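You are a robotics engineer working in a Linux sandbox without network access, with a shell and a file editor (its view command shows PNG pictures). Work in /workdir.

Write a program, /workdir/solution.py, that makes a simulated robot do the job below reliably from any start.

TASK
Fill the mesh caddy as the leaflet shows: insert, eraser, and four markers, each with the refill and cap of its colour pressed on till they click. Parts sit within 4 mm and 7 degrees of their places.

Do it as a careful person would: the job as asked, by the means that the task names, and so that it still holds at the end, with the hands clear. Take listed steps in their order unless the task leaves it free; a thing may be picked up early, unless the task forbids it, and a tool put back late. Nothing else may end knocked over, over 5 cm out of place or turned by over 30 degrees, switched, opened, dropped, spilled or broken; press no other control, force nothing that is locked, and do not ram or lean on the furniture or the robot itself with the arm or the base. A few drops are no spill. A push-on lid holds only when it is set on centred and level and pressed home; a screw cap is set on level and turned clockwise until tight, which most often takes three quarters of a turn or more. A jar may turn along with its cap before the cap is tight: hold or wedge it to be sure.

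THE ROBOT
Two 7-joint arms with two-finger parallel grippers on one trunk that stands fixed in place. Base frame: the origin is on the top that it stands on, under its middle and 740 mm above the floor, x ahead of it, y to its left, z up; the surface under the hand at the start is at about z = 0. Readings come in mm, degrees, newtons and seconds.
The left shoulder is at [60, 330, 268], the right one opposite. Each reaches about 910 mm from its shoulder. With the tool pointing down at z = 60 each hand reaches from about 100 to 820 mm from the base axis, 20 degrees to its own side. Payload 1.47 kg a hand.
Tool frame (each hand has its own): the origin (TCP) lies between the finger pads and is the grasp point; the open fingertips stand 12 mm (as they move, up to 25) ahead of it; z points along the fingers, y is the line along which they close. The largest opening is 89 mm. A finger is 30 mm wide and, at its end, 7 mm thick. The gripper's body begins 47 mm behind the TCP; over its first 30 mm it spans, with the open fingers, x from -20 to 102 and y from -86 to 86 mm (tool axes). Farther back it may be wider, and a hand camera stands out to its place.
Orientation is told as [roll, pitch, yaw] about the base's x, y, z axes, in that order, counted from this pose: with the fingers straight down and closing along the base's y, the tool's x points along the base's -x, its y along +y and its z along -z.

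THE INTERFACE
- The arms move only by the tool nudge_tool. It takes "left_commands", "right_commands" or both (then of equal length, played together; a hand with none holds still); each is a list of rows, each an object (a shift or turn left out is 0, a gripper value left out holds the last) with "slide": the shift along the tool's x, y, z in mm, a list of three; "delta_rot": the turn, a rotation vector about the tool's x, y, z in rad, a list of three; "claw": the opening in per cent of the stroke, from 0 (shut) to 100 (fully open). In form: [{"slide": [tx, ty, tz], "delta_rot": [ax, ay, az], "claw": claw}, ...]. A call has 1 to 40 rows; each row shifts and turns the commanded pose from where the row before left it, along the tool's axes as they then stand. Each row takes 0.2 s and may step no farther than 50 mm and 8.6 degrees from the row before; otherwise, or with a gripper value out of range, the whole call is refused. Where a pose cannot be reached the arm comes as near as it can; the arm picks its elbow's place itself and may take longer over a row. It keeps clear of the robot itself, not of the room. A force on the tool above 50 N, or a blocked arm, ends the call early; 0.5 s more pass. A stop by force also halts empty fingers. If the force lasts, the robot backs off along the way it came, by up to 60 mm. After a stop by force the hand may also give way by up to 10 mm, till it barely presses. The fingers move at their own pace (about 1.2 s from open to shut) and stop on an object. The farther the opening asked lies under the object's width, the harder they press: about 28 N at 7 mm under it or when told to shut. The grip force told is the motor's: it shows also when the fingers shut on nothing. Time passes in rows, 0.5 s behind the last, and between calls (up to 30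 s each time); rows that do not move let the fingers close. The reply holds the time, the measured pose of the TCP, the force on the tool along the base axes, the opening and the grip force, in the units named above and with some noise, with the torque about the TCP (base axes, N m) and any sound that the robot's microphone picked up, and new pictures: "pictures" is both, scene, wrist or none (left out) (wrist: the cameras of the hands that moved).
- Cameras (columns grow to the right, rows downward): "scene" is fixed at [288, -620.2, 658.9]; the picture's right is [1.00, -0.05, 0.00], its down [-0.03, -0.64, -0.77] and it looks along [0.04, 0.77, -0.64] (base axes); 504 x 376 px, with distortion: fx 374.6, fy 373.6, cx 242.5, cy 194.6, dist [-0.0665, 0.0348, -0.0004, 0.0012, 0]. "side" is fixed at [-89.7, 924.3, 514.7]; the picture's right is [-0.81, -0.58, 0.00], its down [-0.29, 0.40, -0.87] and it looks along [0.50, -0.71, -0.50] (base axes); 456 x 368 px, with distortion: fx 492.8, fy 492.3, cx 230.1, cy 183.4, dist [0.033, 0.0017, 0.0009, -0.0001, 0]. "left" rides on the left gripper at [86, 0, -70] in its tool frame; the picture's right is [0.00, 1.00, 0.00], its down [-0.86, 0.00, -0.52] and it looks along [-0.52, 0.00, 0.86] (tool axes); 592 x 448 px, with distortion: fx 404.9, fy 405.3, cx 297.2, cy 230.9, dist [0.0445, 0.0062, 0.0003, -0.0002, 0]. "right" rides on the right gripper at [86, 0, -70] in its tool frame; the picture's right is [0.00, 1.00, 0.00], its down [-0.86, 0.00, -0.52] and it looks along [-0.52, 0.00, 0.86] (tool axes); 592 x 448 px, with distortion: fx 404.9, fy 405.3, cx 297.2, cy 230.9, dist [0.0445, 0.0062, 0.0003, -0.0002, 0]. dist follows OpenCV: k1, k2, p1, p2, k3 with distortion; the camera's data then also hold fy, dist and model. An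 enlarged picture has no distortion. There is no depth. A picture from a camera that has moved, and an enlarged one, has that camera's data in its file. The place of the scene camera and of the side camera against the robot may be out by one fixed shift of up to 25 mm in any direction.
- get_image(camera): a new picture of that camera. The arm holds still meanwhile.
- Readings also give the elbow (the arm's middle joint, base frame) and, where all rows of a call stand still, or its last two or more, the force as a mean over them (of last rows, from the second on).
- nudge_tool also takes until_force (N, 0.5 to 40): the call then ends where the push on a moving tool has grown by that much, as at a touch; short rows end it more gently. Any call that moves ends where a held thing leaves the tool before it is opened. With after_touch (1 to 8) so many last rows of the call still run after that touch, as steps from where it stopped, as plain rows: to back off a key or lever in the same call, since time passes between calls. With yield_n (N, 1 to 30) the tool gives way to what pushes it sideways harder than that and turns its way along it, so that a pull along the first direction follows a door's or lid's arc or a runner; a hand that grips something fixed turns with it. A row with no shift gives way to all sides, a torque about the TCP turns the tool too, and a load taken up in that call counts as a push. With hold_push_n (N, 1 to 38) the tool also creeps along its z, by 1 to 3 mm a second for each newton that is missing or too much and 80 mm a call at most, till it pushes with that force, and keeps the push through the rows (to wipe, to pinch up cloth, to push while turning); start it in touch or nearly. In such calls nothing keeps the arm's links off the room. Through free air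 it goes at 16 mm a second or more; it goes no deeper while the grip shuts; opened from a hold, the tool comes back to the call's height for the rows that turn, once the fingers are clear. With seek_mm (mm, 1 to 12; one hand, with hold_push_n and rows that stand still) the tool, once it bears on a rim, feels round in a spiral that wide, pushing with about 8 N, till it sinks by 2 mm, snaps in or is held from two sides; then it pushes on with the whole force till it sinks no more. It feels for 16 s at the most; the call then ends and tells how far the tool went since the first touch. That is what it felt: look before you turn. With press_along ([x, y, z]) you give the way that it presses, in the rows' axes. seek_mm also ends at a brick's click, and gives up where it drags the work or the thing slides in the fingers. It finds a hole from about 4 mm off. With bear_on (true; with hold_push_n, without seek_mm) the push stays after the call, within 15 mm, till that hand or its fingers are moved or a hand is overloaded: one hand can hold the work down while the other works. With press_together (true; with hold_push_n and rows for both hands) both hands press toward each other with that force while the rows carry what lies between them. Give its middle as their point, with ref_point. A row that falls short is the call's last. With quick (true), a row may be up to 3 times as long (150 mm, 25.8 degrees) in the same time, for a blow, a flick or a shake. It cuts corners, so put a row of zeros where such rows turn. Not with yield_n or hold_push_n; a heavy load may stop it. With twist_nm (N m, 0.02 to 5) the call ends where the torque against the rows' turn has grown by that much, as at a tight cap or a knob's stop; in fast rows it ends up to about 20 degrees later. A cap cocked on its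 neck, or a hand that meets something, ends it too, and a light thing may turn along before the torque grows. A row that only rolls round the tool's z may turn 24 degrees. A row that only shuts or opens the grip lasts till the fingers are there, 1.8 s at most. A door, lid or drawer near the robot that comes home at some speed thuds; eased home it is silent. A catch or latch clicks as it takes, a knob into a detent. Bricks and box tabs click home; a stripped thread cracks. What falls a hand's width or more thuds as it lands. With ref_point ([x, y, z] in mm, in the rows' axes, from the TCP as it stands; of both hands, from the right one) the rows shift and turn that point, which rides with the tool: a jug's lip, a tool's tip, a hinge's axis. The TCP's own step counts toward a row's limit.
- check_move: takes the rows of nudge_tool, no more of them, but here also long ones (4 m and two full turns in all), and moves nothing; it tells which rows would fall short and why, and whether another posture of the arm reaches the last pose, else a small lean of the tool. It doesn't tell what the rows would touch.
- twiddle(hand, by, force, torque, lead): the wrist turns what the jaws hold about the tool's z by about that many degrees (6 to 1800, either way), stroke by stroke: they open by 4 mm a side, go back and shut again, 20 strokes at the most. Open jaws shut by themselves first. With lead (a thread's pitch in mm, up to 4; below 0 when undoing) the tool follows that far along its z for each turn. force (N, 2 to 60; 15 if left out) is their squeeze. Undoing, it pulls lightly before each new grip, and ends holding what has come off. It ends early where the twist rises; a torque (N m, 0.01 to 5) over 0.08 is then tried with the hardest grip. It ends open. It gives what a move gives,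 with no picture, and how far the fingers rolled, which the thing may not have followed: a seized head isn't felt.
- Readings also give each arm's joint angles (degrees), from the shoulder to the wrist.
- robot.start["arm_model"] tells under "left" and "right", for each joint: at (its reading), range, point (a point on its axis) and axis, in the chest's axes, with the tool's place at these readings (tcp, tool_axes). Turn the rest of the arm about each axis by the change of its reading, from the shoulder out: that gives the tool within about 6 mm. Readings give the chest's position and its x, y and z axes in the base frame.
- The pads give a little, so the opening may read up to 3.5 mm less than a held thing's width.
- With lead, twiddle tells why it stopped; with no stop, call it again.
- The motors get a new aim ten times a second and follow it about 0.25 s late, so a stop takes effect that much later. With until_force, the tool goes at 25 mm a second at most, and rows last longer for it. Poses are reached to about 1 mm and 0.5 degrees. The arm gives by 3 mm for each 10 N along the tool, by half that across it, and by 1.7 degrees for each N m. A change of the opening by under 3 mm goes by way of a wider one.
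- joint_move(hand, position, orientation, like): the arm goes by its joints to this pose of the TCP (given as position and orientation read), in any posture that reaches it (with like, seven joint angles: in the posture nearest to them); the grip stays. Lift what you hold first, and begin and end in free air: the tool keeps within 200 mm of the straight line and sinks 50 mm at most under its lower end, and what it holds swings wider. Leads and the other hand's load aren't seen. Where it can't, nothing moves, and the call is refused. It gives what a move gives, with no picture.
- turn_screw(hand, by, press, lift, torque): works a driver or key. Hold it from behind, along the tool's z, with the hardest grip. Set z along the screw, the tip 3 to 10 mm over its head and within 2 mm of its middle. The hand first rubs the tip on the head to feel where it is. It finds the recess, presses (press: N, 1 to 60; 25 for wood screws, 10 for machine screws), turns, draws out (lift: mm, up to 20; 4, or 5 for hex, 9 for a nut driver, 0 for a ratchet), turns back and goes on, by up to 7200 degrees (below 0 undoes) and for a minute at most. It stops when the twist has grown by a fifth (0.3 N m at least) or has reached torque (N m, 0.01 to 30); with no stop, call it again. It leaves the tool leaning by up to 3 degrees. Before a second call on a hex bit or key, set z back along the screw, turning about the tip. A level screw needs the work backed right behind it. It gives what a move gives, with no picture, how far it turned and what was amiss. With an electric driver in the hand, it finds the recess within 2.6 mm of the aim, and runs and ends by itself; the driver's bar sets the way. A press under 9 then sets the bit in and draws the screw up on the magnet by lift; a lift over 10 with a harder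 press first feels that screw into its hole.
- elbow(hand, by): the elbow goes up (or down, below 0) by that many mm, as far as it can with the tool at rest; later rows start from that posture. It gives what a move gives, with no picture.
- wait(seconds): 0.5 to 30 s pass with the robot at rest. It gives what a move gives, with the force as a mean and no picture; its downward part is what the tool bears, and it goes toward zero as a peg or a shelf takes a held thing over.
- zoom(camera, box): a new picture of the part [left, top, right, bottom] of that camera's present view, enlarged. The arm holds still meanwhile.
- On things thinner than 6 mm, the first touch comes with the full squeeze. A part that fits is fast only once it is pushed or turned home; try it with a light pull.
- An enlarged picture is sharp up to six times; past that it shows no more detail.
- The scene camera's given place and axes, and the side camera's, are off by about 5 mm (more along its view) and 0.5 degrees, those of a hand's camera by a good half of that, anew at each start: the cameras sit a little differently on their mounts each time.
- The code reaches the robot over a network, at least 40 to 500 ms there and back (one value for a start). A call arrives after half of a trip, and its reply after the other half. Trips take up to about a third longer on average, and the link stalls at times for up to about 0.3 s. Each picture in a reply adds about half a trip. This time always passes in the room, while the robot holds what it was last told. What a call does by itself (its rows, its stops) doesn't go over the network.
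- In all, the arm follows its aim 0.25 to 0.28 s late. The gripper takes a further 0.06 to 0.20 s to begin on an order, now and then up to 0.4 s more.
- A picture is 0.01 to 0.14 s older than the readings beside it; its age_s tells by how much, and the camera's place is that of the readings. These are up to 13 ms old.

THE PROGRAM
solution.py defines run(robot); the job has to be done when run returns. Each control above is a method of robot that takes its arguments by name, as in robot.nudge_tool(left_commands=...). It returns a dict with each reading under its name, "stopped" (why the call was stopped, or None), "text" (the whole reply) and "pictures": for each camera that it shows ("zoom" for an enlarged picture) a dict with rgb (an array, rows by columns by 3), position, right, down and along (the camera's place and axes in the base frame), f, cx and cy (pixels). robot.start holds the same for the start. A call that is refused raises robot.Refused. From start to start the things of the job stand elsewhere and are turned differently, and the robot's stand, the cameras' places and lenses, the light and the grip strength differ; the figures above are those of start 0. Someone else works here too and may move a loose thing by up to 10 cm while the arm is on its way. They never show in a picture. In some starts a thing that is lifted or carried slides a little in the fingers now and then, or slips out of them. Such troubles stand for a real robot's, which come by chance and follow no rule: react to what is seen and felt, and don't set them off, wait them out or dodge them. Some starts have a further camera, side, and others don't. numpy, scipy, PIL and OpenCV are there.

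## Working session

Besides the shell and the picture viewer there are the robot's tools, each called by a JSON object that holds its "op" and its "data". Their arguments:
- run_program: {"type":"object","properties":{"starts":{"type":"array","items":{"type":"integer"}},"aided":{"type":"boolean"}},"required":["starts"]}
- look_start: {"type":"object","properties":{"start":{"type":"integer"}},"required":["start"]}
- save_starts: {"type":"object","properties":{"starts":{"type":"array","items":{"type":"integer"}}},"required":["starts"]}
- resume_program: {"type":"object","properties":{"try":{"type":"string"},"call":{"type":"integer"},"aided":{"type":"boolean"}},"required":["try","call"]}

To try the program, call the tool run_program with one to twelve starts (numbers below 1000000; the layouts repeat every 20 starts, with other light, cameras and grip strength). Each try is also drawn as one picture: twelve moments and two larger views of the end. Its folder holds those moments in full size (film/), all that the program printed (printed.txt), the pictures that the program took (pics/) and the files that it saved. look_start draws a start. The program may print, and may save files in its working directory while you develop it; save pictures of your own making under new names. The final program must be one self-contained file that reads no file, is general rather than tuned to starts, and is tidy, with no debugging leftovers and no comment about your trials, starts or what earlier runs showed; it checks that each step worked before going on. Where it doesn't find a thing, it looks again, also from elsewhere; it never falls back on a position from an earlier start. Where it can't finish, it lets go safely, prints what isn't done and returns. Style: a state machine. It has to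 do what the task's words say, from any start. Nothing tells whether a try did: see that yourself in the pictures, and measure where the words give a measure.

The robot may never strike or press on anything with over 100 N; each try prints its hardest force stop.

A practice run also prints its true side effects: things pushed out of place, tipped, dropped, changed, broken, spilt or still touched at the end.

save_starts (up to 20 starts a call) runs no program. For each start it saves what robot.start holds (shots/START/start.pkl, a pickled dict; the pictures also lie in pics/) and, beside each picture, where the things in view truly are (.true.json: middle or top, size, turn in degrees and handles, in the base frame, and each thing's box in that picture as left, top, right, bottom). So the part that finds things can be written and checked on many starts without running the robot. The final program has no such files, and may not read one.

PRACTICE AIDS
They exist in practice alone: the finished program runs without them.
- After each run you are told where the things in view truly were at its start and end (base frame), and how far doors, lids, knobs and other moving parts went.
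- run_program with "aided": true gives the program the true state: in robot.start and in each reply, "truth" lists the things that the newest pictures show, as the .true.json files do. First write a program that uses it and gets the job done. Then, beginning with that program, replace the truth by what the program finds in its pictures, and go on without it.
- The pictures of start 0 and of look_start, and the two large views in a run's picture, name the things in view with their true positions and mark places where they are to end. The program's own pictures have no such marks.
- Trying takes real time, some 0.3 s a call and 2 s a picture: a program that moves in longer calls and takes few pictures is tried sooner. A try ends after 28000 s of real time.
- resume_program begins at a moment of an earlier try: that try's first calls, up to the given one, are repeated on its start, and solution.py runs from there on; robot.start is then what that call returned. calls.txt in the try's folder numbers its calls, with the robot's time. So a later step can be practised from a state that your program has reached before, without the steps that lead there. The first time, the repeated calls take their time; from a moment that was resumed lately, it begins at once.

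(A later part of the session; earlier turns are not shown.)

```bash
cd /workdir; cat src/p5_job.py
```

```text
# ----------------------------------------------------------------------- job

# upright, lying: where along the part the pads take it, as a height and its growth with
# the tool's lean. entry: how far over its seat it first meets what takes it. inside: how
# far over its seat it is surely in. drops: how far over its seat it may be let go to keep
# the fingers clear. play: the step of a search for the hole.
Handling = namedtuple('Handling', 'upright lying entry inside drops play')
HANDLING = {
    'insert': Handling((38, 15), None, 40, 28, (2, 4, 6, 10), 0.8),
    'barrel': Handling((62, 11), (54, 30), 52, 38, (0, 4, 10, 20), 2),
    'refill': Handling((67.7, 5), (76, 0), 66, 54, (0, 10, 25), 1.3),
    'cap': Handling((25, 0), (12, 21), 38, 12, (0,), 1.5),
    'eraser': Handling((18, 10), None, 20, 16, (), 1.5),
}
CLICKING = ('refill', 'cap')
FINGER_ROOM, COLUMN_ROOM, LIFT, HOVER = 10, 40, 45, 6
HARDEST_PUSH = 20
TOLERANCE = np.array([4, 4, 3, 5, 5, 5])
MOST_SETBACKS = 8
# Where to try next after meeting a rim, in steps of the play along the tool's x and y.
SEARCH = [(0, 0), (0, 0), (1, 0), (-1, 0), (0, 1), (0, -1), (2, 0), (-2, 0), (1, 1), (-1, -1), (1, -1), (-1, 1)]

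Step = namedtuple('Step', 'part base seat')
# The plans by which a hand takes a part, and where it is to be laid aside if it cannot be seated.
Way = namedtuple('Way', 'hand plans aside')


def spins(part):
    """The turns about its axis that leave a part looking the same."""
    return np.array([turn(Z, angle) for angle in range(0, 360, 15 if part.kind in ROUND else 180)])


def span(part, hold):
    """How wide a part is between the pads; `hold` is its pose in the tool frame."""
    return part.size[2 if abs(hold[1, 2]) > 0.7 else 1]


def gripper_around(width):
    """The spheres of the gripper, both shut on a part of that width and opened from it."""
    return np.vstack([gripper_spheres(width)[:-BODY_SPHERES], gripper_spheres(width + FINGER_ROOM)])


def top_grasp(width, tips, lean):
    """The tool's pose with the fingertips at a point; a lean below 0 brings the camera lower."""
    return frame(tips) @ turn(Y, lean) @ TOOL_DOWN @ frame(-fingertip(width) * Z)


def side_grasp(part, height, depth, lean, rolls=(0,)):
    """The tool's pose on a lying part with a corner of the pads `depth` under its axis, and its spins."""
    side = np.sign(lean)
    on_top = inverse(part.pose) @ along(part.pose[:3, 3], part.axis, side * Z)
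    return (top_grasp(part.size[1], [-side * depth, 0, height], lean) @ frame(-side * PAD_HALF_WIDTH * X),
            np.array([on_top @ turn(Z, roll) for roll in rolls]))


def grasps(part):
    """The ways to take a part, cheapest first: a cost, the tool's pose on it, and its spins."""
    handling, width = HANDLING[part.kind], part.size[1]
    if part.upright:
        for cost, lean in ((0, 0), (2, -15), (4, 15), (5, -30), (9, 30), (10, -45), (16, 45), (18, -60)):
            height = np.dot(handling.upright, [1, abs(np.sin(np.radians(lean)))])
            yield cost, top_grasp(width, height * Z, lean), spins(part)
    elif handling.lying:
        for cost, lean in ((0, -40), (1, -50), (2, -30), (3, -60), (6, -75), (10, -90), (16, 90), (16, 75)):
            height = np.dot(handling.lying, [1, abs(np.sin(np.radians(lean)))])
            yield cost, *side_grasp(part, height, width / 2 - 1.5, lean)


def spare_grasps(part):
    """Further ways to take a part; they do for laying it aside, not for seating it."""
    if part.kind not in ROUND:
        for up, across in product((X, -X, Y, -Y, Z, -Z), (Y, -Y, Z, -Z)):
            if part.pose[2, :3] @ up > 0.5 and up @ across == 0:
                axes = np.array([np.cross(across, up), across, up])
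                length, width, height = np.abs(axes) @ part.size
                for lean, end in ((0, 0), (-20, 0), (20, 0), (0, -1), (0, 1), (-45, -1), (45, 1)):
                    tips = [end * (length / 2 - 16), 0, height / 2 - 16]
                    yield 15, from_axes(part.middle, *axes) @ top_grasp(width, tips, lean), np.eye(4)[None]
    elif not part.upright:
        tilt, reach = np.degrees(np.arccos(part.axis[2])), max((p.radius, p.high) for p in part.pieces)[1]
        for place, side, lean in product(np.linspace(-1, 1, 5), (-1, 1), (0, -25, 25)):
            height = np.interp(place, [-1, 1], [10, reach + 20])
            yield 15 + 8 * place ** 2, *side_grasp(part, height, part.size[1] / 6, side * (tilt + lean),
                                                   (0, -18, 18, -36, 36))


def stances(part):
    """The ways to set a part down: the one from which it is best taken, and those that lead to it."""
    lying = resting_poses(part)[1]
    ends = [frame(part.size[0] / 2 * Z) @ turn(Y, pitch) for pitch in (-90, 90)]
    handy, *others = {'cap': [frame(), lying], 'barrel': [lying], 'refill': [lying]}.get(part.kind, [frame(), *ends])
    return handy, [] if part.upright else others


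def landings(step):
    """The poses, in the frame of its base, in which a part may be let go, with their costs."""
    if step.part.kind != 'eraser':
        return [(3 * drop, frame(drop * Z) @ step.seat) for drop in HANDLING[step.part.kind].drops]
    # The gripper has to lean away from the markers: the outer edge is set down first.
    edge = frame(-step.part.size[1] / 2 * Y)
    return [(roll - 16, step.seat @ frame(Y) @ edge @ turn(X, roll) @ inverse(edge))
            for roll in (16, 19, 22, 26)]


class Job:
    """The state machine: each state is a method that returns the next state.

    begin -> survey -> choose, and from there for each part
        approach -> grip -> lift -> carry -> align -> lower
        -> press -> centre (refills and caps) -> release -> inspect -> choose
    until choose leads to finish. It turns to calibrate, measure or examine when
    something has to be known first. Any trouble leads to recover, and too many
    in a row lead to give_up.
    """

    def __init__(self, robot):
        desk = self.desk = Desk(robot)
        self.stages = [
            [Step(desk.insert, desk.caddy, frame([0, COMPARTMENT_Y, CADDY_FLOOR]))],
            [Step(barrel, desk.insert, frame(x * X)) for barrel, x in zip(desk.barrels, HOLES)],
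            [Step(refill, barrel, frame((BARREL_LENGTH - REFILL_COLLAR) * Z))
             for refill, barrel in zip(desk.refills, desk.barrels)],
            [Step(cap, barrel, frame(BARREL_SHOULDER * Z)) for cap, barrel in zip(desk.caps, desk.barrels)],
            [Step(desk.eraser, desk.caddy, frame([0, TRAY_Y, CADDY_FLOOR]))],
        ]
        self.steps = {step.part: step for stage in self.stages for step in stage}
        self.done = set()
        self.setbacks = 0       # since the last step was done
        self.step = self.hand = self.plans = None
        self.planned = None     # the part's pose for which the plans were made
        self.grasp = None       # the tool's pose in the frame of the part to be taken
        self.width = 0          # how wide the part is between the pads
        self.aside = None       # where the part is to be laid for a better grasp, if it has to be
        self.landing = None     # the part's pose in the frame of its base when it is let go
        self.misses = 0         # how often the part has met a rim
        self.unchecked = False  # whether the part has left the fingers and not been seen since

    def run(self):
        state = self.begin
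        while state:
            try:
                state = state()
            except (Trouble, self.desk.robot.Refused) as trouble:
                print(f'Setback: {trouble}.')
                self.setbacks += 1
                state = self.recover if self.setbacks <= MOST_SETBACKS else self.give_up

    # Plans

    def plan_taking(self, hand, part, grasp, turns):
        gripper, load = gripper_around(span(part, inverse(grasp))), part.spheres(inverse(grasp))
        works = part.pose @ turns @ grasp
        paths = [paths_to(works, LIFT * Z, np.vstack([gripper, load]), slant) for slant in (0, 1.2)]
        return hand.plan(np.vstack(paths), np.repeat([0., 3], len(works)), gripper,
                         None if self.needs_pressing(part) else load, part)

    def paths_to_seat(self, step, hold, poses):
        """The tool's paths for poses of the part in the frame of its base."""
        rise = HANDLING[step.part.kind].entry + HOVER - (poses[:, 2, 3] - step.seat[2, 3]).clip(0, 25)
        works = step.base.pose @ poses @ inverse(hold)
        return paths_to(works, np.outer(rise, step.base.axis), step.part.spheres(hold))

    def plan_seating(self, hand, step, hold):
        costs, poses = zip(*landings(step))
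        turns = spins(step.part)
        paths = self.paths_to_seat(step, hold, np.vstack([pose @ turns for pose in poses]))
        return hand.plan(paths, np.repeat(costs, len(turns)), gripper_around(span(step.part, hold)),
                         step.part.spheres(hold), step.part)

    def plan_putting(self, hand, part, hold, pose):
        turns, drops = spins(part), np.array([0, 4, 10])
        works = np.vstack([frame(drop * Z) @ pose @ turns @ inverse(hold) for drop in drops])
        gripper, load = gripper_around(span(part, hold)), part.spheres(hold)
        return hand.plan(paths_to(works, LIFT * Z, np.vstack([gripper, load])),
                         np.repeat(5. * drops, len(turns)), gripper, load, part)

    def hands_for(self, part):
        """The nearer hand first; no camera can be calibrated while the insert is astray."""
        hands = [hand for hand in self.desk.hands if hand.calibrated or not self.desk.strays]
        return sorted(hands, key=lambda hand: -part.centre[1] * hand.mirror[1])

    def best_way(self, step):
        """The best way to take the part so that it can be seated, or None."""
        best, least = None, np.inf
        for hand in self.hands_for(step.part):
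            for cost, grasp, turns in grasps(step.part):
                cost += 0.02 * np.linalg.norm(step.part.centre - hand.arm.shoulder)
                taking = cost + 20 < least and self.plan_taking(hand, step.part, grasp, turns)
                if taking and cost + taking[0].cost + 10 < least:
                    in_seat = self.needs_pressing(step.part)
                    onward = taking if in_seat else self.plan_seating(hand, step, inverse(grasp))
                    if onward and cost + taking[0].cost + onward[0].cost < least:
                        best, least = Way(hand, taking, None), cost + taking[0].cost + onward[0].cost
        return best

    def ways_aside(self, part, asides):
        """The best way to take the part and set it down, for each of the poses that has one."""
        takings = [(cost + plans[0].cost, hand, inverse(grasp), plans)
                   for hand in self.hands_for(part) for cost, grasp, turns in (*grasps(part), *spare_grasps(part))
                   for plans in [self.plan_taking(hand, part, grasp, turns)] if plans]
        for aside in asides:
            best, least = None, np.inf
            for cost, hand, hold, plans in sorted(takings, key=lambda taking: taking[0]):
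                putting = cost + 10 < least and self.plan_putting(hand, part, hold, aside)
                if putting and cost + putting[0].cost < least:
                    best, least = Way(hand, plans, aside), cost + putting[0].cost
            if best:
                yield best

    def way_round(self, step):
        """A way to set the part down where it can be taken and seated, or stood up for that; or None."""
        part, pose = step.part, step.part.pose
        handy, others = stances(part)
        goals = self.desk.free_poses(part.at(handy))
        halfway = [aside for stance in others for aside in self.desk.free_poses(part.at(stance))]
        for way in self.ways_aside(part, goals + halfway):
            part.pose = way.aside
            onward = self.best_way(step) or (stances(part)[1] and any(self.ways_aside(part, goals)))
            part.pose = pose
            if onward:
                return way
        return None

    def place(self, thing):
        """Where a thing belongs, going by the caddy's pose alone."""
        step = self.steps.get(thing)
        return self.place(step.base) @ step.seat if step else thing.pose

    def open_steps(self):
        """What is left of the first unfinished stage, the seats that are hardest to reach first."""
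        for stage in self.stages:
            steps = [step for step in stage if step.part not in self.done]
            if steps:
                side = sum(step.part.centre[1] for step in steps)
                shoulder = self.desk.hands[int(side < 0)].arm.shoulder
                return sorted(steps, key=lambda step: -np.linalg.norm(self.place(step.part)[:3, 3] - shoulder))
        return []

    # Checks

    def holds_part(self):
        return -6 < self.hand.opening - self.width < 4.5

    def check_grip(self):
        if not self.holds_part():
            raise Trouble(f'the {self.step.part.name} is not in the fingers')

    def needs_pressing(self, part):
        """Whether a marker's part stands in its seat already, though not home."""
        return part in self.desk.seats and part.kind in ROUND

    def clicked(self):
        return any(word in sound for sound in self.desk.sounds for word in ('snap', 'click'))

    def height_over_seat(self):
        seat = self.step.base.pose @ self.step.seat
        return (self.hand.pose @ self.hand.hold - seat)[:3, 3] @ self.step.base.axis

    def come_down(self, pose):
        if not self.hand.slide(pose, 5, guard=5):
            raise Trouble(f'the {self.hand.side} hand met something on its way down')

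    def assume_seated(self):
        """A part that has left the fingers is first looked for in its seat."""
        self.hand.load, self.unchecked = None, True
        self.desk.seat(*self.step)

    def let_go(self):
        """Lower the part until it touches something, and leave it there."""
        hand = self.hand
        high = hand.aim
        with suppress(Trouble):
            hand.slide(frame(-high[2, 3] * Z) @ high, 5, guard=3)
        hand.open_to(hand.opening + FINGER_ROOM)
        hand.load = None
        hand.slide(high)

    # States

    def begin(self):
        for hand in self.desk.hands:
            hand.rise(290)
        return self.survey

    def survey(self):
        self.desk.survey()
        return self.resume()

    def choose(self):
        """Pick the next part, the hand for it and the way to take it."""
        if self.desk.missing():
            return self.survey
        if self.unchecked:
            return self.revisit
        steps = self.open_steps()
        if not steps:
            return self.finish
        for self.step in steps:
            if self.step.part in self.desk.doubtful:
                return self.examine
        options = product((self.best_way, self.way_round), steps)
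        for planner, self.step in sorted(options, key=lambda option: option[1].part not in self.desk.strays):
            way = planner(self.step)
            if way:
                (self.hand, self.plans, self.aside), self.planned = way, self.step.part.pose
                self.width = span(self.step.part, inverse(self.plans[0].path[-1]) @ self.planned)
                if self.uncalibrated():
                    return self.calibrate
                located = self.desk.measured and self.step.base is not self.desk.caddy
                return self.approach if located or self.aside is not None else self.measure
        raise Trouble(f'there is no way to take and seat the {steps[0].part.name}')

    def uncalibrated(self):
        """The hands whose cameras have to be calibrated now, while the insert's holes are free."""
        return [hand for hand in self.desk.hands
                if not hand.calibrated and (hand is self.hand or self.desk.insert in self.done)]

    def calibrate(self):
        for hand in self.uncalibrated():
            self.desk.calibrate(hand)
        return self.choose

    def examine(self):
        desk, part = self.desk, self.step.part
        self.hand = self.hands_for(part)[0]
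        if part in desk.strays:
            desk.locate(self.hand, part)
        if part.kind == 'cap' and not part.upright:
            desk.tell_ends(self.hand, part)
        desk.doubtful.remove(part)
        return self.choose

    def measure(self):
        self.desk.measure_caddy(self.hand)
        return self.approach

    def approach(self):
        """Come down to just over the part and see exactly where it is."""
        hand, part = self.hand, self.step.part
        hand.other.park()
        hand.travel(self.plans)
        hand.open_to(self.width + FINGER_ROOM)
        planned, path = self.planned, hand.path
        views = [self.desk.look(hand)]
        self.come_down((part.pose @ inverse(planned) @ path)[1])
        views.append(self.desk.look(hand))
        # Seen in part, the insert may have been taken for one hole further on.
        offsets = [frame(side * HOLE_PITCH * X) for side in (-1, 1)] if part.kind == 'insert' else AROUND
        if part not in self.desk.strays and self.desk.refine(part, views, NEARLY_STILL, offsets) < FOUND:
            self.desk.unseat(part)
            raise Trouble(f'the {part.name} is not where it was')
        self.grasp = inverse(planned) @ path[-1]
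        hand.path = part.pose @ inverse(planned) @ path
        if np.isinf(hand.crowding(hand.path[None], gripper_around(self.width), ignore=part, margin=0)[0]):
            raise Trouble(f'there is too little room around the {part.name}')
        return self.grip

    def grip(self):
        hand, part = self.hand, self.step.part
        work = hand.path[-1]
        self.come_down(work + 0.2 * (hand.path[1] - work))
        hand.settle(fingertip(hand.opening) * Z[None])
        if not hand.slide(work, 2, guard=4) and hand.pose[2, 3] - work[2, 3] > 3:
            raise Trouble(f'the fingers met something at the {part.name}')
        hand.open_to(0)
        self.check_grip()
        # The pads centre and align the part; only the error in their plane remains.
        error = untwist(inverse(hand.pose) @ work) * [1, 0, 1, 0, 1, 0]
        hand.load, hand.hold = part, twist(error) @ inverse(self.grasp)
        in_seat = self.needs_pressing(part)
        self.desk.unseat(part)
        self.misses = 0
        self.desk.sounds.clear()
        return self.press if in_seat else self.lift

    def lift(self):
        """Raise the part; one that lies at the foot of the arm is first drawn away from it."""
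        hand, column = self.hand, self.hand.arm.column
        part = hand.load.at(hand.aim @ hand.hold)
        spheres = part.spheres(frame(30 * Z) @ part.pose)
        lack = COLUMN_ROOM - clearance([column], spheres[:, :3], spheres[:, 3])
        if lack > 0:
            shift = frame(lack * unit((part.centre - column.centre) * [1, 1, 0]))
            hand.slide(frame(2 * Z) @ shift @ hand.aim, 4)
            hand.path = shift @ hand.path
        hand.withdraw()
        self.check_grip()
        return self.carry if self.aside is None else self.put_down

    def carry(self):
        hand, step = self.hand, self.step
        hand.other.park()
        hand.travel(self.plan_seating(hand, step, hand.hold))
        self.check_grip()
        self.landing = inverse(step.base.pose) @ hand.path[-1] @ hand.hold
        self.sight()
        self.come_down(hand.path[1] + 0.5 * (hand.path[0] - hand.path[1]))
        self.sight()
        self.come_down(hand.path[1])
        return self.align

    def sight(self):
        """See how the part sits in the fingers and where its base is, and lay the path anew."""
        hand, step = self.hand, self.step
        view = self.desk.look(hand)
        self.check_grip()
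        self.desk.refine_hold(view)
        if self.desk.absent(self.desk.caddy, view, seen=0.2):
            self.desk.put(self.desk.caddy, None)
            raise Trouble('the caddy is not where it was')
        if step.base is not self.desk.caddy:
            self.desk.refine(step.base, [view], SEATED, AROUND)
        paths = self.paths_to_seat(step, hand.hold, self.landing[None])
        if np.isinf(hand.crowding(paths, gripper_around(self.width), margin=-1)[0]):
            raise Trouble(f'there is too little room to seat the {step.part.name} as it is held')
        hand.path = paths[0]

    def align(self):
        """Bring the part exactly over its seat."""
        hand, part = self.hand, self.step.part
        self.sight()
        sideways = unit(hand.aim[:3, 1] * [1, 1, 0])
        offset = np.dot(SEARCH[self.misses], [np.cross(sideways, Z), sideways])
        hand.path = frame(HANDLING[part.kind].play * offset) @ hand.path
        hand.slide(hand.path[1], 5)
        ends = np.outer([-1, 1], [0 if part.kind in ROUND else part.size[0] / 2, 0, 0])
        hand.settle(apply(hand.hold, ends))
        return self.lower

    def lower(self):
        """Feel the part into its seat."""
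        hand, part = self.hand, self.step.part
        handling, (_, near, work) = HANDLING[part.kind], hand.path
        way = work - near
        inside = near + way * min((handling.entry + HOVER - handling.inside) / np.linalg.norm(way), 1)
        if hand.slide(inside, 1, guard=3):
            hand.slide(work, 2 if part.kind in ROUND else 1, guard=3)
        self.check_grip()
        if hand.aim[2, 3] > inside[2, 3] + 2:
            hand.slide(near, 5)
            self.misses += 1
            if self.misses == len(SEARCH):
                self.misses, self.desk.measured = 0, False
                raise Trouble(f'the {part.name} does not go into the {self.step.base.name}')
            return self.align
        reaches_seat = self.landing[2, 3] < self.step.seat[2, 3] + 1
        return self.press if part.kind in CLICKING and reaches_seat else self.release

    def press(self):
        """Push the part down by small steps, and straight, until it clicks."""
        hand, down = self.hand, -self.step.base.axis
        for _ in range(25):
            if self.clicked() or -hand.read('ft_force') @ down > HARDEST_PUSH or self.height_over_seat() < -5:
                break
            drift = (hand.aim - hand.pose)[:3, 3]
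            hand.slide(frame(down) @ hand.aim, lead=0.7 * (drift - down * (drift @ down)))
        hand.slide(frame(down * (down @ (hand.pose - hand.aim)[:3, 3])) @ hand.aim, 2)
        return self.centre if self.clicked() and self.desk.measured else self.release

    def centre(self):
        """Carry the marker back to the middle of its place: pressing shifts it in its hole."""
        hand, step = self.hand, self.step
        error = (self.place(step.part) - hand.aim @ hand.hold)[:3, 3] * [1, 1, 0]
        hand.slide(frame(np.clip(error, -3, 3) + Z) @ hand.aim, 2)
        hand.settle(hand.hold[None, :3, 3], 0.6)
        self.desk.put(step.base, self.place(step.base))
        return self.release

    def release(self):
        hand, step = self.hand, self.step
        hand.open_to(self.width + FINGER_ROOM)
        self.assume_seated()
        hand.slide(frame(LIFT * step.base.axis) @ hand.aim, 5)
        return self.inspect

    def inspect(self):
        view = self.desk.look(self.hand)
        self.hand.withdraw()
        return self.judge([view])

    def revisit(self):
        return self.judge(self.desk.circle(self.hand, self.step.part.centre, 2 * [(240, 0)], (0.6,)))

    def judge(self, views):
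        """See whether the part sits as it should."""
        step, part = self.step, self.step.part
        self.unchecked = False
        caught = [frame(5 * Z), frame(10 * Z), inverse(step.seat) @ landings(step)[0][1]]
        if self.desk.refine(part, views, JUST_SEATED, caught) < FOUND and not self.clicked():
            self.desk.unseat(part)
            self.desk.strays.add(part)
            self.desk.measured = False
            raise Trouble(f'the {part.name} is not in the {step.base.name}')
        error = untwist(inverse(step.seat) @ self.desk.seats[part][1])
        if not (self.clicked() if part.kind in CLICKING else np.all(np.abs(error) < TOLERANCE)):
            raise Trouble(f'the {part.name} is not home in the {step.base.name}')
        self.desk.seat(part, step.base, step.seat)
        self.done.add(part)
        self.setbacks = 0
        return self.choose

    def recover(self):
        """Get clear of the work and find out what the setback has left behind."""
        hand = self.hand
        self.desk.doubtful |= self.desk.strays
        if hand:
            if hand.load and not self.holds_part():
                self.assume_seated()
            if not hand.load and len(hand.path):
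                hand.open_to(self.width + FINGER_ROOM)
            hand.withdraw()
        return self.survey if self.desk.missing() else self.resume()

    def resume(self):
        """After a setback a part is tried again as it is held, unless it hides a caddy to be measured."""
        if not (self.hand and self.hand.load):
            return self.choose
        located = self.desk.measured or self.step.base is not self.desk.caddy
        return self.carry if located and self.aside is None and self.setbacks % 3 else self.put_down

    def put_down(self):
        """Lay the part aside as it lay before, so that it can be taken anew."""
        hand, part = self.hand, self.step.part
        spots = self.desk.free_poses(part.at(self.desk.last_poses[part]))
        hand.other.park()
        for spot in spots if self.aside is None else [self.aside, *spots]:
            plans = self.plan_putting(hand, part, hand.hold, spot)
            if plans:
                break
        hand.travel(plans)
        self.come_down(hand.path[1])
        hand.settle(hand.hold[None, :3, 3])
        hand.slide(hand.path[2], 2, guard=3)
        hand.open_to(self.width + FINGER_ROOM)
        hand.load = None
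        self.desk.put(part, spot)
        self.desk.doubtful |= self.desk.strays
        hand.withdraw()
        return self.choose

    def finish(self):
        for hand in self.desk.hands:
            hand.park()
        print('The caddy is filled.')

    def give_up(self):
        """Let go of any part as gently as can be, and get the hands clear."""
        self.desk.things = [thing for thing in self.desk.things if thing not in self.desk.missing()]
        for action in (self.put_down, self.let_go):
            if self.hand and self.hand.load:
                with suppress(Trouble, self.desk.robot.Refused):
                    action()
        for hand in self.desk.hands:
            with suppress(Trouble, self.desk.robot.Refused):
                hand.park()
        print(f'Not done: {", ".join(part.name for part in self.steps if part not in self.done)}.')


def run(robot):
    Job(robot).run()
```

```bash
cd /workdir; cat src/p3_motion.py src/p4_desk.py
```

```text
# ---------------------------------------------------------------------- arms

MAST = [Thing('mast', pose=frame(), pieces=[drum(50, [(0, 0), (55, 0)]), drum(42, [(55, 0), (92, 0)]),
                                            block(200, 56, 92, 116, 6, at=(-20, 0))]),
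        Thing('mast', pose=frame([-8, 0, 100]) @ turn(Y, -14), pieces=[drum(22, [(0, 0), (800, 0)])])]
DESK_TOP = Thing('desk', pose=frame(), pieces=[block(3000, 3000, -50, 0)])
# Boxes stand in the back corners; the hand keeps out of them as far as its work allows.
BACK_CORNERS = Thing('corners', pose=frame(), pieces=[block(300, 500, 0, 95, at=(670, y)) for y in (-520, 520)])
SAFE_HEIGHT = 150
# The spheres that stand for the upper arm, the forearm and the wrist.
LINK_RADII = np.array([62, 58, 58, 62, 62] + [50, 46, 44, 44, 44, 44] + [52, 42, 42, 42.])
FOREARM = slice(5, 11)


class Arm:
    """Kinematics of one arm, for many postures at once."""

    def __init__(self, model, chest):
        self.zero, self.limits = np.array(model['at']), np.array(model['range'])
        self.points = apply(chest, np.array(model['point']))
        self.axes = unit(np.array(model['axis']) @ chest[:3, :3].T)
        self.tool = chest @ from_axes(model['tcp'], *model['tool_axes'])
        self.shoulder = self.points[0]
        self.column = Thing('column', pose=frame(self.shoulder * [1, 1, 0]), pieces=[
            drum(66, [(0, 0), (15, 0)]), drum(48, [(15, 0), (self.shoulder[2], 0)])])
        # At rest the arm points outwards, with the tool down and well above the desk.
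        self.rest = np.array([0., -10, 0, 110, 0, 80, 0])
        ahead = self.forward(self.rest[None])[0][0, :3, 3] - self.shoulder
        outward = 90 * np.sign(self.shoulder[1]) - np.degrees(np.arctan2(ahead[1], ahead[0]))
        self.rest[0] = outward * np.sign(self.axes[0, 2])

    def forward(self, postures):
        """The tool's poses, and a point on each joint's axis and its direction."""
        link = np.tile(np.eye(4), (len(postures), 1, 1))
        points, axes = [], []
        for point, axis, angle in zip(self.points, self.axes, np.radians(postures - self.zero).T):
            points.append(link[:, :3, :3] @ point + link[:, :3, 3])
            axes.append(link[:, :3, :3] @ axis)
            joint = np.tile(np.eye(4), (len(postures), 1, 1))
            joint[:, :3, :3] = Rotation.from_rotvec(np.outer(angle, axis)).as_matrix()
            joint[:, :3, 3] = point - joint[:, :3, :3] @ point
            link = link @ joint
        return link @ self.tool, np.stack(points, 1), np.stack(axes, 1)

    def solve(self, poses, postures, rounds):
        """Postures that reach the poses with the third joint as given, and which of them do."""
        postures, free = postures.copy(), [0, 1, 3, 4, 5, 6]
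        for _ in range(rounds):
            tools, points, axes = self.forward(postures)
            spin = poses[:, :3, :3] @ np.swapaxes(tools[:, :3, :3], 1, 2)
            error = np.c_[(poses - tools)[:, :3, 3] / 300, Rotation.from_matrix(spin).as_rotvec()]
            levers = np.cross(axes, tools[:, None, :3, 3] - points) / 300
            rates = np.concatenate([levers, axes], 2)[:, free]
            step = np.linalg.solve(rates @ np.swapaxes(rates, 1, 2) + 1e-3 * np.eye(6),
                                   rates @ error[..., None])[..., 0]
            step /= np.maximum(np.abs(step).max(1, keepdims=True) / 0.5, 1)
            postures[:, free] += np.degrees(step)
        postures[:, ::2] = (postures[:, ::2] + 180) % 360 - 180
        return postures, np.linalg.norm(error, axis=1) < 3e-3

    def seeds(self, poses):
        """For each pose some elbow-up postures to start the search from."""
        styles = np.array([(0, -10, elbow, 120, *wrist, 0) for elbow in (0, -35, 35)
                           for wrist in ((0, 75), (100, 45), (-100, 45), (140, -45))], float)
        poses = np.repeat(poses, len(styles), 0)
        postures = np.tile(styles, (len(poses) // len(styles), 1))
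        wrist = poses[:, :3, 3] - 240 * poses[:, :3, 2] - self.shoulder
        bearing = np.degrees(np.arctan2(wrist[:, 1], wrist[:, 0]))
        postures[:, 0] = bearing * np.sign(self.axes[0, 2]) - postures[:, 2]
        tools, _, axes = self.forward(postures)
        sine = np.sum(np.cross(tools[:, :3, 1], poses[:, :3, 1]) * axes[:, 6], 1)
        postures[:, 6] = np.degrees(np.arctan2(sine, np.sum(tools[:, :3, 1] * poses[:, :3, 1], 1)))
        return postures, len(styles)

    def slack(self, postures):
        return np.minimum(postures - self.limits[:, 0], self.limits[:, 1] - postures).min(-1)

    def links(self, postures):
        """The tool's poses and the centres of the spheres that stand for the links."""
        tools, points, axes = self.forward(postures)
        shoulder, upper, elbow, wrist, flange = (points[:, i] for i in (0, 2, 3, 4, 6))
        bend = wrist + axes[:, 4] * np.sum((elbow - wrist) * axes[:, 4], 1, keepdims=True)
        centres = [*np.linspace(shoulder, upper, 4), elbow, *np.linspace(bend, wrist, 7),
                   *np.linspace(flange - 105 * tools[:, :3, 2], flange - 15 * tools[:, :3, 2], 3)]
        return tools, np.stack(centres, 1)


def sphere_gap(centres, radii, others, other_radii):
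    apart = np.linalg.norm(centres[..., :, None, :] - others[..., None, :, :], axis=-1)
    return (apart - radii[:, None] - other_radii).min((-1, -2))


# A path lists the poses of a tool on its way down: high, near and at the work.
Plan = namedtuple('Plan', 'cost posture path')


def paths_to(works, rise, spheres, slant=0, climb=30):
    """Paths down to the poses (n, 4, 4); the upper leg may slant along the tool."""
    near = works.copy()
    near[:, :3, 3] += rise
    lowest = (apply(near, spheres[:, :3])[..., 2] - spheres[:, 3]).min(-1, keepdims=True)
    high = near.copy()
    high[:, :3, 3] += np.maximum(SAFE_HEIGHT - lowest, climb) * (Z - slant * works[:, :3, 2] * [1, 1, 0])
    return np.stack([high, near, works], 1)


def swept(paths, gripper, load=None):
    """The centres and radii of the spheres along each path; a load counts down to the near pose."""
    legs = [np.linspace(paths[:, i], paths[:, i + 1], 5, axis=1)[:, 1:] for i in range(paths.shape[1] - 1)]
    poses = np.concatenate([paths[:, :1], *legs], 1)
    sets = [(poses, gripper)] + ([] if load is None else [(poses[:, :5], load)])
    return (np.concatenate([apply(at, spheres[:, :3]).reshape(len(paths), -1, 3) for at, spheres in sets], 1),
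            np.concatenate([np.tile(spheres[:, 3], at.shape[1]) for at, spheres in sets]))


def rows_between(start, end, step):
    """Rows for nudge_tool that lead in a straight line from one pose to the other."""
    way = untwist(inverse(start) @ end)
    count = int(np.ceil(max(np.linalg.norm(way[:3]) / step, np.linalg.norm(way[3:]) / 6, 1)))
    return [{'slide': (way[:3] @ turn(way[3:], i / count)[:3, :3] / count).tolist(),
             'delta_rot': np.radians(way[3:] / count).tolist()} for i in range(count)]


class Hand:
    """One arm with its gripper and camera."""

    def __init__(self, desk, side):
        self.desk, self.side = desk, side
        start = desk.readings
        self.arm = Arm(start['arm_model'][side],
                       from_axes(start['chest position'], *start['chest axes']))
        self.mirror = np.array([1, np.sign(self.arm.shoulder[1]), 1])
        self.trim = np.eye(4)       # from the read pose to the one that the camera reports
        self.mount = np.eye(4)      # from the reported pose of the camera to its true one
        self.calibrated = False
        self.random = np.random.default_rng(0)
        self.refused = np.zeros((0, 7))     # postures that the arm did not get to
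        self.aim = self.pose        # where the last order leads
        self.path = []              # the way by which the hand came down
        self.load, self.hold = None, None   # the thing in the fingers, its pose in the tool frame

    def read(self, name):
        return np.array(self.desk.readings[f'{self.side}_{name}'], float)

    @property
    def pose(self):
        rotation = Rotation.from_euler('xyz', self.read('orientation'), degrees=True)
        return frame(self.read('position'), rotation.as_matrix()) @ TOOL_DOWN @ self.trim

    @property
    def opening(self):
        return float(self.read('width'))

    @property
    def posture(self):
        return self.read('joint angles')

    @property
    def other(self):
        return next(hand for hand in self.desk.hands if hand is not self)

    def spheres(self):
        """The gripper and its load as rows of (x, y, z, radius) in the tool frame."""
        spheres = gripper_spheres(self.opening)
        return np.vstack([self.load.spheres(self.hold), spheres]) if self.load else spheres

    def view(self, enlarged=1):
        """A picture with the arm at rest; it also tells where the tool is better than the readings do."""
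        self.desk.call('wait', seconds=0.5)
        half = np.array(self.desk.robot.start['pictures'][self.side]['rgb'].shape[1::-1]) / 2
        box = np.r_[half - half / enlarged, half + half / enlarged].round().astype(int)
        reply = self.desk.robot.zoom(camera=self.side, box=box.tolist())
        view = View(reply['pictures']['zoom'], self)
        self.trim = self.trim @ inverse(self.pose) @ view.tool
        return view

    # Planning

    def robot_gap(self, postures, spheres, other_posture):
        """The least gap between the moving parts of this arm and the rest of the robot."""
        tools, links = self.arm.links(postures)
        hand, radii = apply(tools, spheres[:, :3]), spheres[:, 3]
        outer = np.concatenate([links[:, FOREARM.start:], hand], 1)
        outer_radii = np.r_[LINK_RADII[FOREARM.start:], radii]
        other_tool, other_links = self.other.arm.links(other_posture[None])
        other_body = self.other.spheres()[-BODY_SPHERES:]
        return np.min([
            clearance([self.arm.column, *MAST], outer, outer_radii),
            clearance([self.other.arm.column], outer, outer_radii + 30),
            sphere_gap(outer[:, 5:], outer_radii[5:], links[:, :3], LINK_RADII[:3] - 8),
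            sphere_gap(hand, radii, links[:, FOREARM], LINK_RADII[FOREARM]),
            sphere_gap(np.concatenate([links, hand[:, ::-3]], 1), np.r_[LINK_RADII, radii[::-3]] + 55,
                       np.concatenate([other_links, apply(other_tool, other_body[:, :3])], 1),
                       np.r_[LINK_RADII, other_body[:, 3] + 30])], 0)

    def crowding(self, paths, gripper, load=None, ignore=None, margin=1):
        """For each path a cost for passing close to things; infinite where it touches any."""
        centres, radii = swept(paths, gripper, load)
        middle = paths[..., :3, 3].mean((0, 1))
        span = np.linalg.norm(centres - middle, axis=-1).max() + 70
        nearby = [thing for thing in (*self.desk.obstacles(ignore), *MAST) if thing.distance(middle) < span]
        gaps = np.array([np.full(len(paths), 40), *(clearance([thing], centres, radii, 40) for thing in nearby)])
        costs = (np.sum(30 / (np.maximum(gaps, 0) + 2) - 30 / 42, 0)
                 + 0.3 * (10 - clearance([BACK_CORNERS], centres, radii, 10)))
        return np.where((gaps.min(0) >= margin) & ((centres[..., 2] - radii).min(1) > 0.5), costs, np.inf)

    def plan(self, paths, costs, gripper, load=None, ignore=None, margin=1):
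        """Plans for the paths (n, k, 4, 4) that the arm can follow without touching, cheapest first."""
        costs = costs + self.crowding(paths, gripper, load, ignore, margin)
        order, plans = np.argsort(costs)[:np.isfinite(costs).sum()], []
        while len(order) and len(plans) < 8:
            batch, order = order[:40], order[40:]
            plans += self.postures_for(paths[batch], costs[batch], gripper, self.desk.obstacles(ignore))
        return sorted(plans, key=lambda plan: plan.cost)

    def postures_for(self, paths, costs, gripper, obstacles):
        postures, styles = self.arm.seeds(paths[:, -1])
        rows = np.repeat(np.arange(len(paths)), styles)
        worst = np.zeros(len(rows))
        # With a load the arm does not pass from one bend of the wrist to the other.
        bend = -1 if self.load and self.posture[5] < 0 else 1
        for stage in reversed(range(paths.shape[1])):
            first = stage == paths.shape[1] - 1
            solved, good = self.arm.solve(paths[rows, stage], postures, 22 if first else 9)
            good &= (self.arm.slack(solved) > 5) & (first | (np.abs(solved - postures).max(1) < 50))
            rows, postures, worst = rows[good], solved[good], worst[good]
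            if not len(rows):
                return []
            links = self.arm.links(postures)[1]
            room = np.minimum(clearance(obstacles, links, LINK_RADII),
                              (links[..., 2] - LINK_RADII).min(1))
            gap = self.robot_gap(postures, gripper, self.other.arm.rest)
            strain = (200 / np.maximum(room, 1)
                      + 100 / (np.maximum(gap, 0) + 4) + 0.5 * np.maximum(45 - gap, 0)
                      + 60 / self.arm.slack(postures) + np.abs(postures) @ [0, 0, 0.06, 0, 0.02, 0, 0]
                      + 150 / np.maximum(postures[:, 3] - 20, 1)
                      + np.interp(bend * postures[:, 5], [10, 35], [30, 0]))
            good = (room > 8) & (gap > 2)
            rows, postures, worst = rows[good], postures[good], np.maximum(worst, strain)[good]
            if not len(rows):
                return []
        refusals = np.sum(np.abs(postures[:, None] - self.refused).max(-1) < 15, 1)
        total = costs[rows] + worst + 0.01 * np.abs(postures - self.posture).sum(1) + 10 * refusals
        best = [min(np.flatnonzero(rows == row), key=total.__getitem__)
                for row in np.unique(rows[refusals < 5])]
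        return [Plan(total[i], postures[i], paths[rows[i]]) for i in best]

    def room(self, postures):
        """For each posture the gaps to the things and to the robot, less those wanted in a sweep."""
        (tools, links), spheres = self.arm.links(postures), self.spheres()
        to_things = clearance([*self.desk.obstacles(), DESK_TOP, BACK_CORNERS],
                              np.concatenate([links, apply(tools, spheres[:, :3])], 1),
                              np.r_[LINK_RADII, spheres[:, 3]])
        return np.c_[to_things - 30, self.robot_gap(postures, spheres, self.other.posture) - 12]

    def sweep_is_free(self, start, end, least):
        """Whether the joints can turn evenly from one posture to the other."""
        postures = np.linspace(start, end, int(np.abs(end - start).max() / 3) + 3)
        track = self.arm.forward(postures)[0][:, :3, 3]
        chord = unit(track[-1] - track[0])
        swing = np.linalg.norm(track - track[0] - np.outer((track - track[0]) @ chord, chord), axis=1)
        return (swing.max() < 170 and track[:, 2].min() > min(track[0, 2], track[-1, 2]) - 35
                and np.all(self.room(postures) >= least))
< truncated lines 266-403 >
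...and latest readings, and what is known of the things on the desk."""

    def __init__(self, robot):
        self.robot, self.readings, self.sounds = robot, robot.start, []
        self.hands = [Hand(self, side) for side in ('left', 'right')]
        self.leaflet, self.rack = Thing('leaflet', 'white'), Thing('rack', 'white')
        self.caddy, self.insert = Thing('caddy', 'black'), Thing('insert', 'black')
        self.eraser = Thing('eraser', 'yellow')
        self.barrels, self.refills, self.caps = (
            [Thing(kind, colour) for colour in COLOURS] for kind in ROUND)
        black, red, blue, green = self.refills
        # In the order of the search: each thing found helps to tell the later ones.
        self.things = [self.leaflet, self.caddy, self.insert, self.eraser, *self.caps, *self.barrels,
                       red, self.rack, green, blue, black]
        self.seats = {}         # what a thing sits in, and its pose there
        self.last_poses = {}    # where lost things were
        self.strays = set()     # parts that have fallen and may lie in any way
        self.doubtful = set()   # strays and lying caps that have not had a close look yet
        self.views = []         # the pictures of the latest survey
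        self.measured = False   # whether the caddy's pose is known exactly

    def call(self, control, **arguments):
        self.readings = getattr(self.robot, control)(**arguments)
        if self.readings.get('heard'):
            self.sounds.append(str(self.readings['heard']))
        return self.readings

    # What is known

    def known(self, ignore=None):
        return [thing for thing in self.things if thing.pose is not None and thing is not ignore]

    def unknown(self):
        loads = [hand.load for hand in self.hands]
        return [thing for thing in self.things
                if thing.pose is None and thing not in self.seats and thing not in loads]

    def missing(self):
        return [thing for thing in self.unknown() if thing not in (self.leaflet, self.rack)]

    def obstacles(self, ignore=None):
        return (self.known(ignore) + [UNSEEN] * bool(self.missing())
                + [UNSEEN_LEAFLET] * (self.leaflet.pose is None))

    def scenery(self, thing):
        """What may hide the thing or stand behind it in a picture."""
        return [*self.known(thing), *MAST, *(hand.arm.column for hand in self.hands)]

    def open_scenery(self, thing):
        """Like scenery, for a part that may lie in the caddy and show through its mesh."""
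        plate = Thing('caddy', 'black', self.caddy.pose, self.caddy.pieces[:1])
        return [plate if other is self.caddy else other for other in self.scenery(thing)]

    def riders(self, thing, pose=np.eye(4)):
        """Copies of all that sits in the thing, posed in its frame."""
        return [copy for rider, (base, seat) in self.seats.items() if base is thing
                for copy in (rider.at(pose @ seat), *self.riders(rider, pose @ seat))]

    def put(self, thing, pose):
        """Note a thing's pose, or None for one that is lost or taken; what sits in it goes along."""
        if pose is None and thing.pose is not None:
            self.last_poses[thing] = thing.pose
        if pose is not None and thing in self.seats:
            base = self.seats[thing][0]
            self.seats[thing] = base, inverse(base.pose) @ pose
        thing.pose = pose
        self.measured &= thing is not self.caddy
        for rider, (base, seat) in list(self.seats.items()):
            if base is thing:
                self.put(rider, None if pose is None else pose @ seat)

    def seat(self, thing, base, pose):
        self.seats[thing] = base, pose
        self.strays.discard(thing)
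        self.put(thing, None if base.pose is None else base.pose @ pose)

    def unseat(self, thing):
        self.seats.pop(thing, None)
        self.put(thing, None)

    def free_poses(self, thing):
        """Poses like the thing's own on the most open parts of the desk, if it rests on the desk."""
        if apply(thing.pose, thing.vertices)[:, 2].min() > 2:
            return [thing.pose]
        spots = np.mgrid[240:421:20, -460:461:20, :1].reshape(3, -1).T
        room = clearance(self.scenery(thing), spots[:, None] + 20 * Z, 0, 140)
        poses = np.array([frame(spot) for spot in spots])
        best = distinct(thing, poses, room - 0.05 * np.abs(spots[:, 1]), 3, 100)
        here = frame(-thing.centre * [1, 1, 0]) @ thing.pose
        yaws = (0,) if thing.kind in ROUND and thing.upright else (0, 45, -45, 90, -90, 135, -135, 180)
        return [poses[i] @ turn(Z, yaw) @ here for i in best for yaw in yaws]

    # Looking

    def absent(self, thing, view, seen=SEEN):
        """Whether the view ought to show the thing, or what sits in it, and does not."""
        expected = False
        for member in (thing, *(self.seats if thing is self.caddy else ())):
            match = confirm(member, view, self.scenery(member), 4 if view.hand.calibrated else 10)[1]
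            if match.share > seen and match.support > LOST:
                return False
            expected |= match.share > seen
        return expected

    def review(self, view):
        """Correct the poses of the loose things that the view shows; return those that are gone."""
        gone = []
        for thing in self.known(self.leaflet):
            if thing not in (*self.seats, *self.strays) and unit(view.pose[:3, 3] - thing.centre)[2] > 0.4:
                others = self.scenery(thing)
                trial, match = follow(thing, view, others)
                if match.share <= SEEN or match.support <= LOST:
                    if self.absent(thing, view):
                        gone.append(thing)
                elif view.hand.calibrated:
                    if match.support > max(view.match(thing, others, 3).support + 0.2, FOUND):
                        self.put(thing, trial.pose)
        for thing in gone:
            self.put(thing, None)
        return gone

    def hints(self, thing):
        standing = [refill for refill in self.refills
                    if refill.pose is not None and refill.upright and refill not in self.seats]
        if thing is self.leaflet:
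            return leaflet_poses()
        if thing is self.rack and standing:
            return rack_poses(standing[0])
        if thing.kind == 'refill' and self.rack.pose is not None:
            return slot_poses(self.rack)
        if thing in self.last_poses and thing.kind not in ROUND:
            return poses_around(thing.at(self.last_poses[thing]), 112, 7, 42, 6)
        return ()

    def search(self, views, needed):
        for thing in 2 * self.unknown():
            if thing.pose is None:
                pose, quality = find(thing, views, self.scenery(thing), self.hints(thing), self.riders(thing))
                if quality > (FOUND if thing is self.rack else needed):
                    self.put(thing, pose)
                    self.doubtful.discard(thing)
                    if thing in self.strays or (thing.kind == 'cap' and not thing.upright):
                        self.doubtful.add(thing)

    def search_fallen(self):
        """Look for the missing parts in every pose; what they hide may be found after them."""
        views = [view for view in self.views if view.hand.calibrated]
        for part in self.missing():
            if part is not self.caddy:
                pose, quality = find_fallen(part, views, self.open_scenery(part))
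                if quality > LOST:
                    self.put(part, pose)
                    self.strays.add(part)
                    self.doubtful.add(part)
                    self.search(self.views, FOUND)

    def look(self, hand):
        """Look from where the hand is; it is a trouble if something has been moved."""
        view = hand.view()
        gone = self.review(view)
        if gone:
            self.search([view], SURE)
            raise Trouble(f'the {gone[0].name} is not where it was')
        return view

    def survey(self):
        """Look over the desk from above, and from further places as long as something is missing."""
        self.views = []
        for stations, needed in zip(STATIONS, (FOUND + 0.12, FOUND + 0.06, FOUND)):
            for hand in sorted((hand for hand in self.hands if not hand.load), key=Hand.parked):
                hand.other.park()
                hand.open_to(FULL_OPENING)
                for position, spot in np.array(stations) * hand.mirror:
                    poses = camera_poses(position, spot)
                    with suppress(Trouble):
                        hand.visit(poses, 8 * np.abs(poses[:, 0, 1]))
                        self.views.append(hand.view())
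                        self.review(self.views[-1])
            self.search(self.views, needed)
            if not self.unknown():
                return
        self.search_fallen()
        if self.missing():
            raise Trouble(f'the {self.missing()[0].name} is nowhere to be seen')

    def circle(self, hand, spot, sights, slopes, enlarged=1):
        """Views of a spot from differing sides; `sights` lists their distances and pans."""
        hand.other.park()
        hand.open_to(FULL_OPENING)
        views, rays = [], [Z] + [Z + slope * heading(yaw) for slope in slopes for yaw in range(0, 360, 45)]
        for distance, pan in sights:
            poses = np.vstack([camera_poses(spot + distance * unit(ray), spot, pan) for ray in rays])
            taken = np.array([view.tool for view in views]).reshape(-1, 1, 4, 4)
            alike = (np.sum(taken[..., :3, :3] * poses[:, :3, :3], (-1, -2)) + 1) / 4
            hand.visit(poses, 25 * np.sum(alike ** 4, 0) + 10 * (1 + poses[:, 2, 2]), margin=35)
            views.append(self.look(hand) if hand.calibrated and enlarged == 1 else hand.view(enlarged))
        hand.withdraw()
        return views

    def calibrate(self, hand):
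        """Find how the camera sits on the hand, from near and far views of the insert's holes."""
        views = self.circle(hand, self.insert.point(0, 0, INSERT_HEIGHT),
                            [(290, 19), (185, -10), (185, 10), (290, -19), (185, 0), (185, 0)], (0.35, 0.7))
        trial, others = self.insert.at(self.insert.pose), self.scenery(self.insert)
        fit([trial], views, others, [16, 10, 6, 4, 3, 3, 3], hand=hand)
        if min(view.match(trial, others, 2.5).support for view in views) < FOUND:
            hand.mount = np.eye(4)
            self.put(self.caddy if self.insert in self.seats else self.insert, None)
            raise Trouble(f'the views of the {hand.side} camera do not agree')
        hand.calibrated = True
        for view in self.views:
            if view.hand is hand:
                self.review(view)
        if self.caddy.pose is not None:
            self.put(self.insert, trial.pose)

    def measure_caddy(self, hand):
        """Find exactly where the caddy is; a big load will hide it from the camera."""
        views = self.circle(hand, self.caddy.centre, 3 * [(280, 0)], (0.25,))
        if self.refine(self.caddy, views, NEARLY_STILL, AROUND) < FOUND:
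            self.put(self.caddy, None)
            raise Trouble('the caddy is not where it was')
        for rider in list(self.seats):
            self.refine(rider, views, SEATED)
        self.measured = True

    def locate(self, hand, part):
        """See exactly how a stray lies; it is a stray no more if it rests on the desk as usual."""
        views = self.circle(hand, part.centre, 4 * [(270, 0)], (0.4, 0.8), enlarged=1.25)
        others = self.open_scenery(part)
        pose, quality = find_fallen(part, views, others)
        rest, rest_quality = find(part, views, self.scenery(part))
        if rest_quality > FOUND and fit_looks(part.at(rest), views, others, ON_DESK)[1] > quality - 0.1:
            self.strays.remove(part)
            pose = rest
        elif quality < FOUND:
            self.put(part, None)
            raise Trouble(f'the {part.name} is not where it was')
        self.put(part, pose)

    def tell_ends(self, hand, cap):
        """Tell the closed end of a lying cap from the open one by its bevel."""
        views = self.circle(hand, cap.centre, 3 * [(200, 0)], (0.25, 0.5), enlarged=3)
        others, ways = self.open_scenery(cap), [cap.pose, cap.pose @ frame(CAP_HEIGHT * Z) @ turn(X, 180)]
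        trials = [[cap.at(pose) for _ in views] for pose in ways]
        for copies in trials:
            for trial, view in zip(copies, views):
                fit([trial], [view], others, view.reaches(trial, 5), LYING_STILL)
        supports = [np.mean([view.match(trial, others, 1.2).support for trial, view in zip(copies, views)])
                    for copies in trials]
        if max(supports) < LOST:
            self.put(cap, None)
            raise Trouble(f'the {cap.name} is not where it was')
        self.put(cap, ways[np.argmax(supports)])

    def refine(self, thing, views, spread, offsets=()):
        """Fit a thing closely to the views, also from offset poses; return how well they bear it out."""
        others, tries = self.scenery(thing), []
        for offset in (np.eye(4), *offsets):
            trial = thing.at(thing.pose @ offset)
            fit([trial], views, others, views[-1].reaches(trial, 1.5 * spread[0]), spread)
            supports, shares = np.transpose([view.match(trial, others) for view in views])
            handicap = 0.004 * min(np.linalg.norm(offset[:3, 3]), 10)
            tries.append((supports @ shares / max(shares.sum(), 0.25) - handicap, trial.pose))
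        quality, pose = max(tries, key=lambda result: result[0])
        if quality > FOUND:
            self.put(thing, pose)
        return quality

    def refine_hold(self, view):
        """See how the load sits in the fingers now: it may have slid or swung."""
        load, held, others = view.load, view.load.pose, self.scenery(None)
        pivot = view.tool @ frame((fingertip(view.hand.opening) - 10) * Z)

        def fitted(pose, spread):
            load.pose = pose
            fit([load], [view], others, view.reaches(load, 4), spread, pivot)
            return view.match(load, others, 3).support, load.pose

        def change(pose):
            return np.linalg.norm(apply(pose - held, load.vertices), axis=1).max()

        support, pose = fitted(held, GRIPPED)
        if support < FOUND or change(pose) > 2:
            slides = np.mgrid[-15:16:3, :1, -9:22:3, :1, -40:41:4, :1].reshape(6, -1).T
            poses = pivot @ np.array([twist(slide) for slide in slides]) @ inverse(pivot) @ held
            starts = [held, *poses[distinct(load, poses, likeness(view, load, poses), 6, 4)]]
            tries = [(support, pose), *(fitted(start, SLIDING) for start in starts)]
            support, pose = max(tries, key=lambda result: result[0] - 0.01 * change(result[1]))
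        load.pose = pose if support > LOST else held
        view.hand.hold = inverse(view.tool) @ load.pose
```

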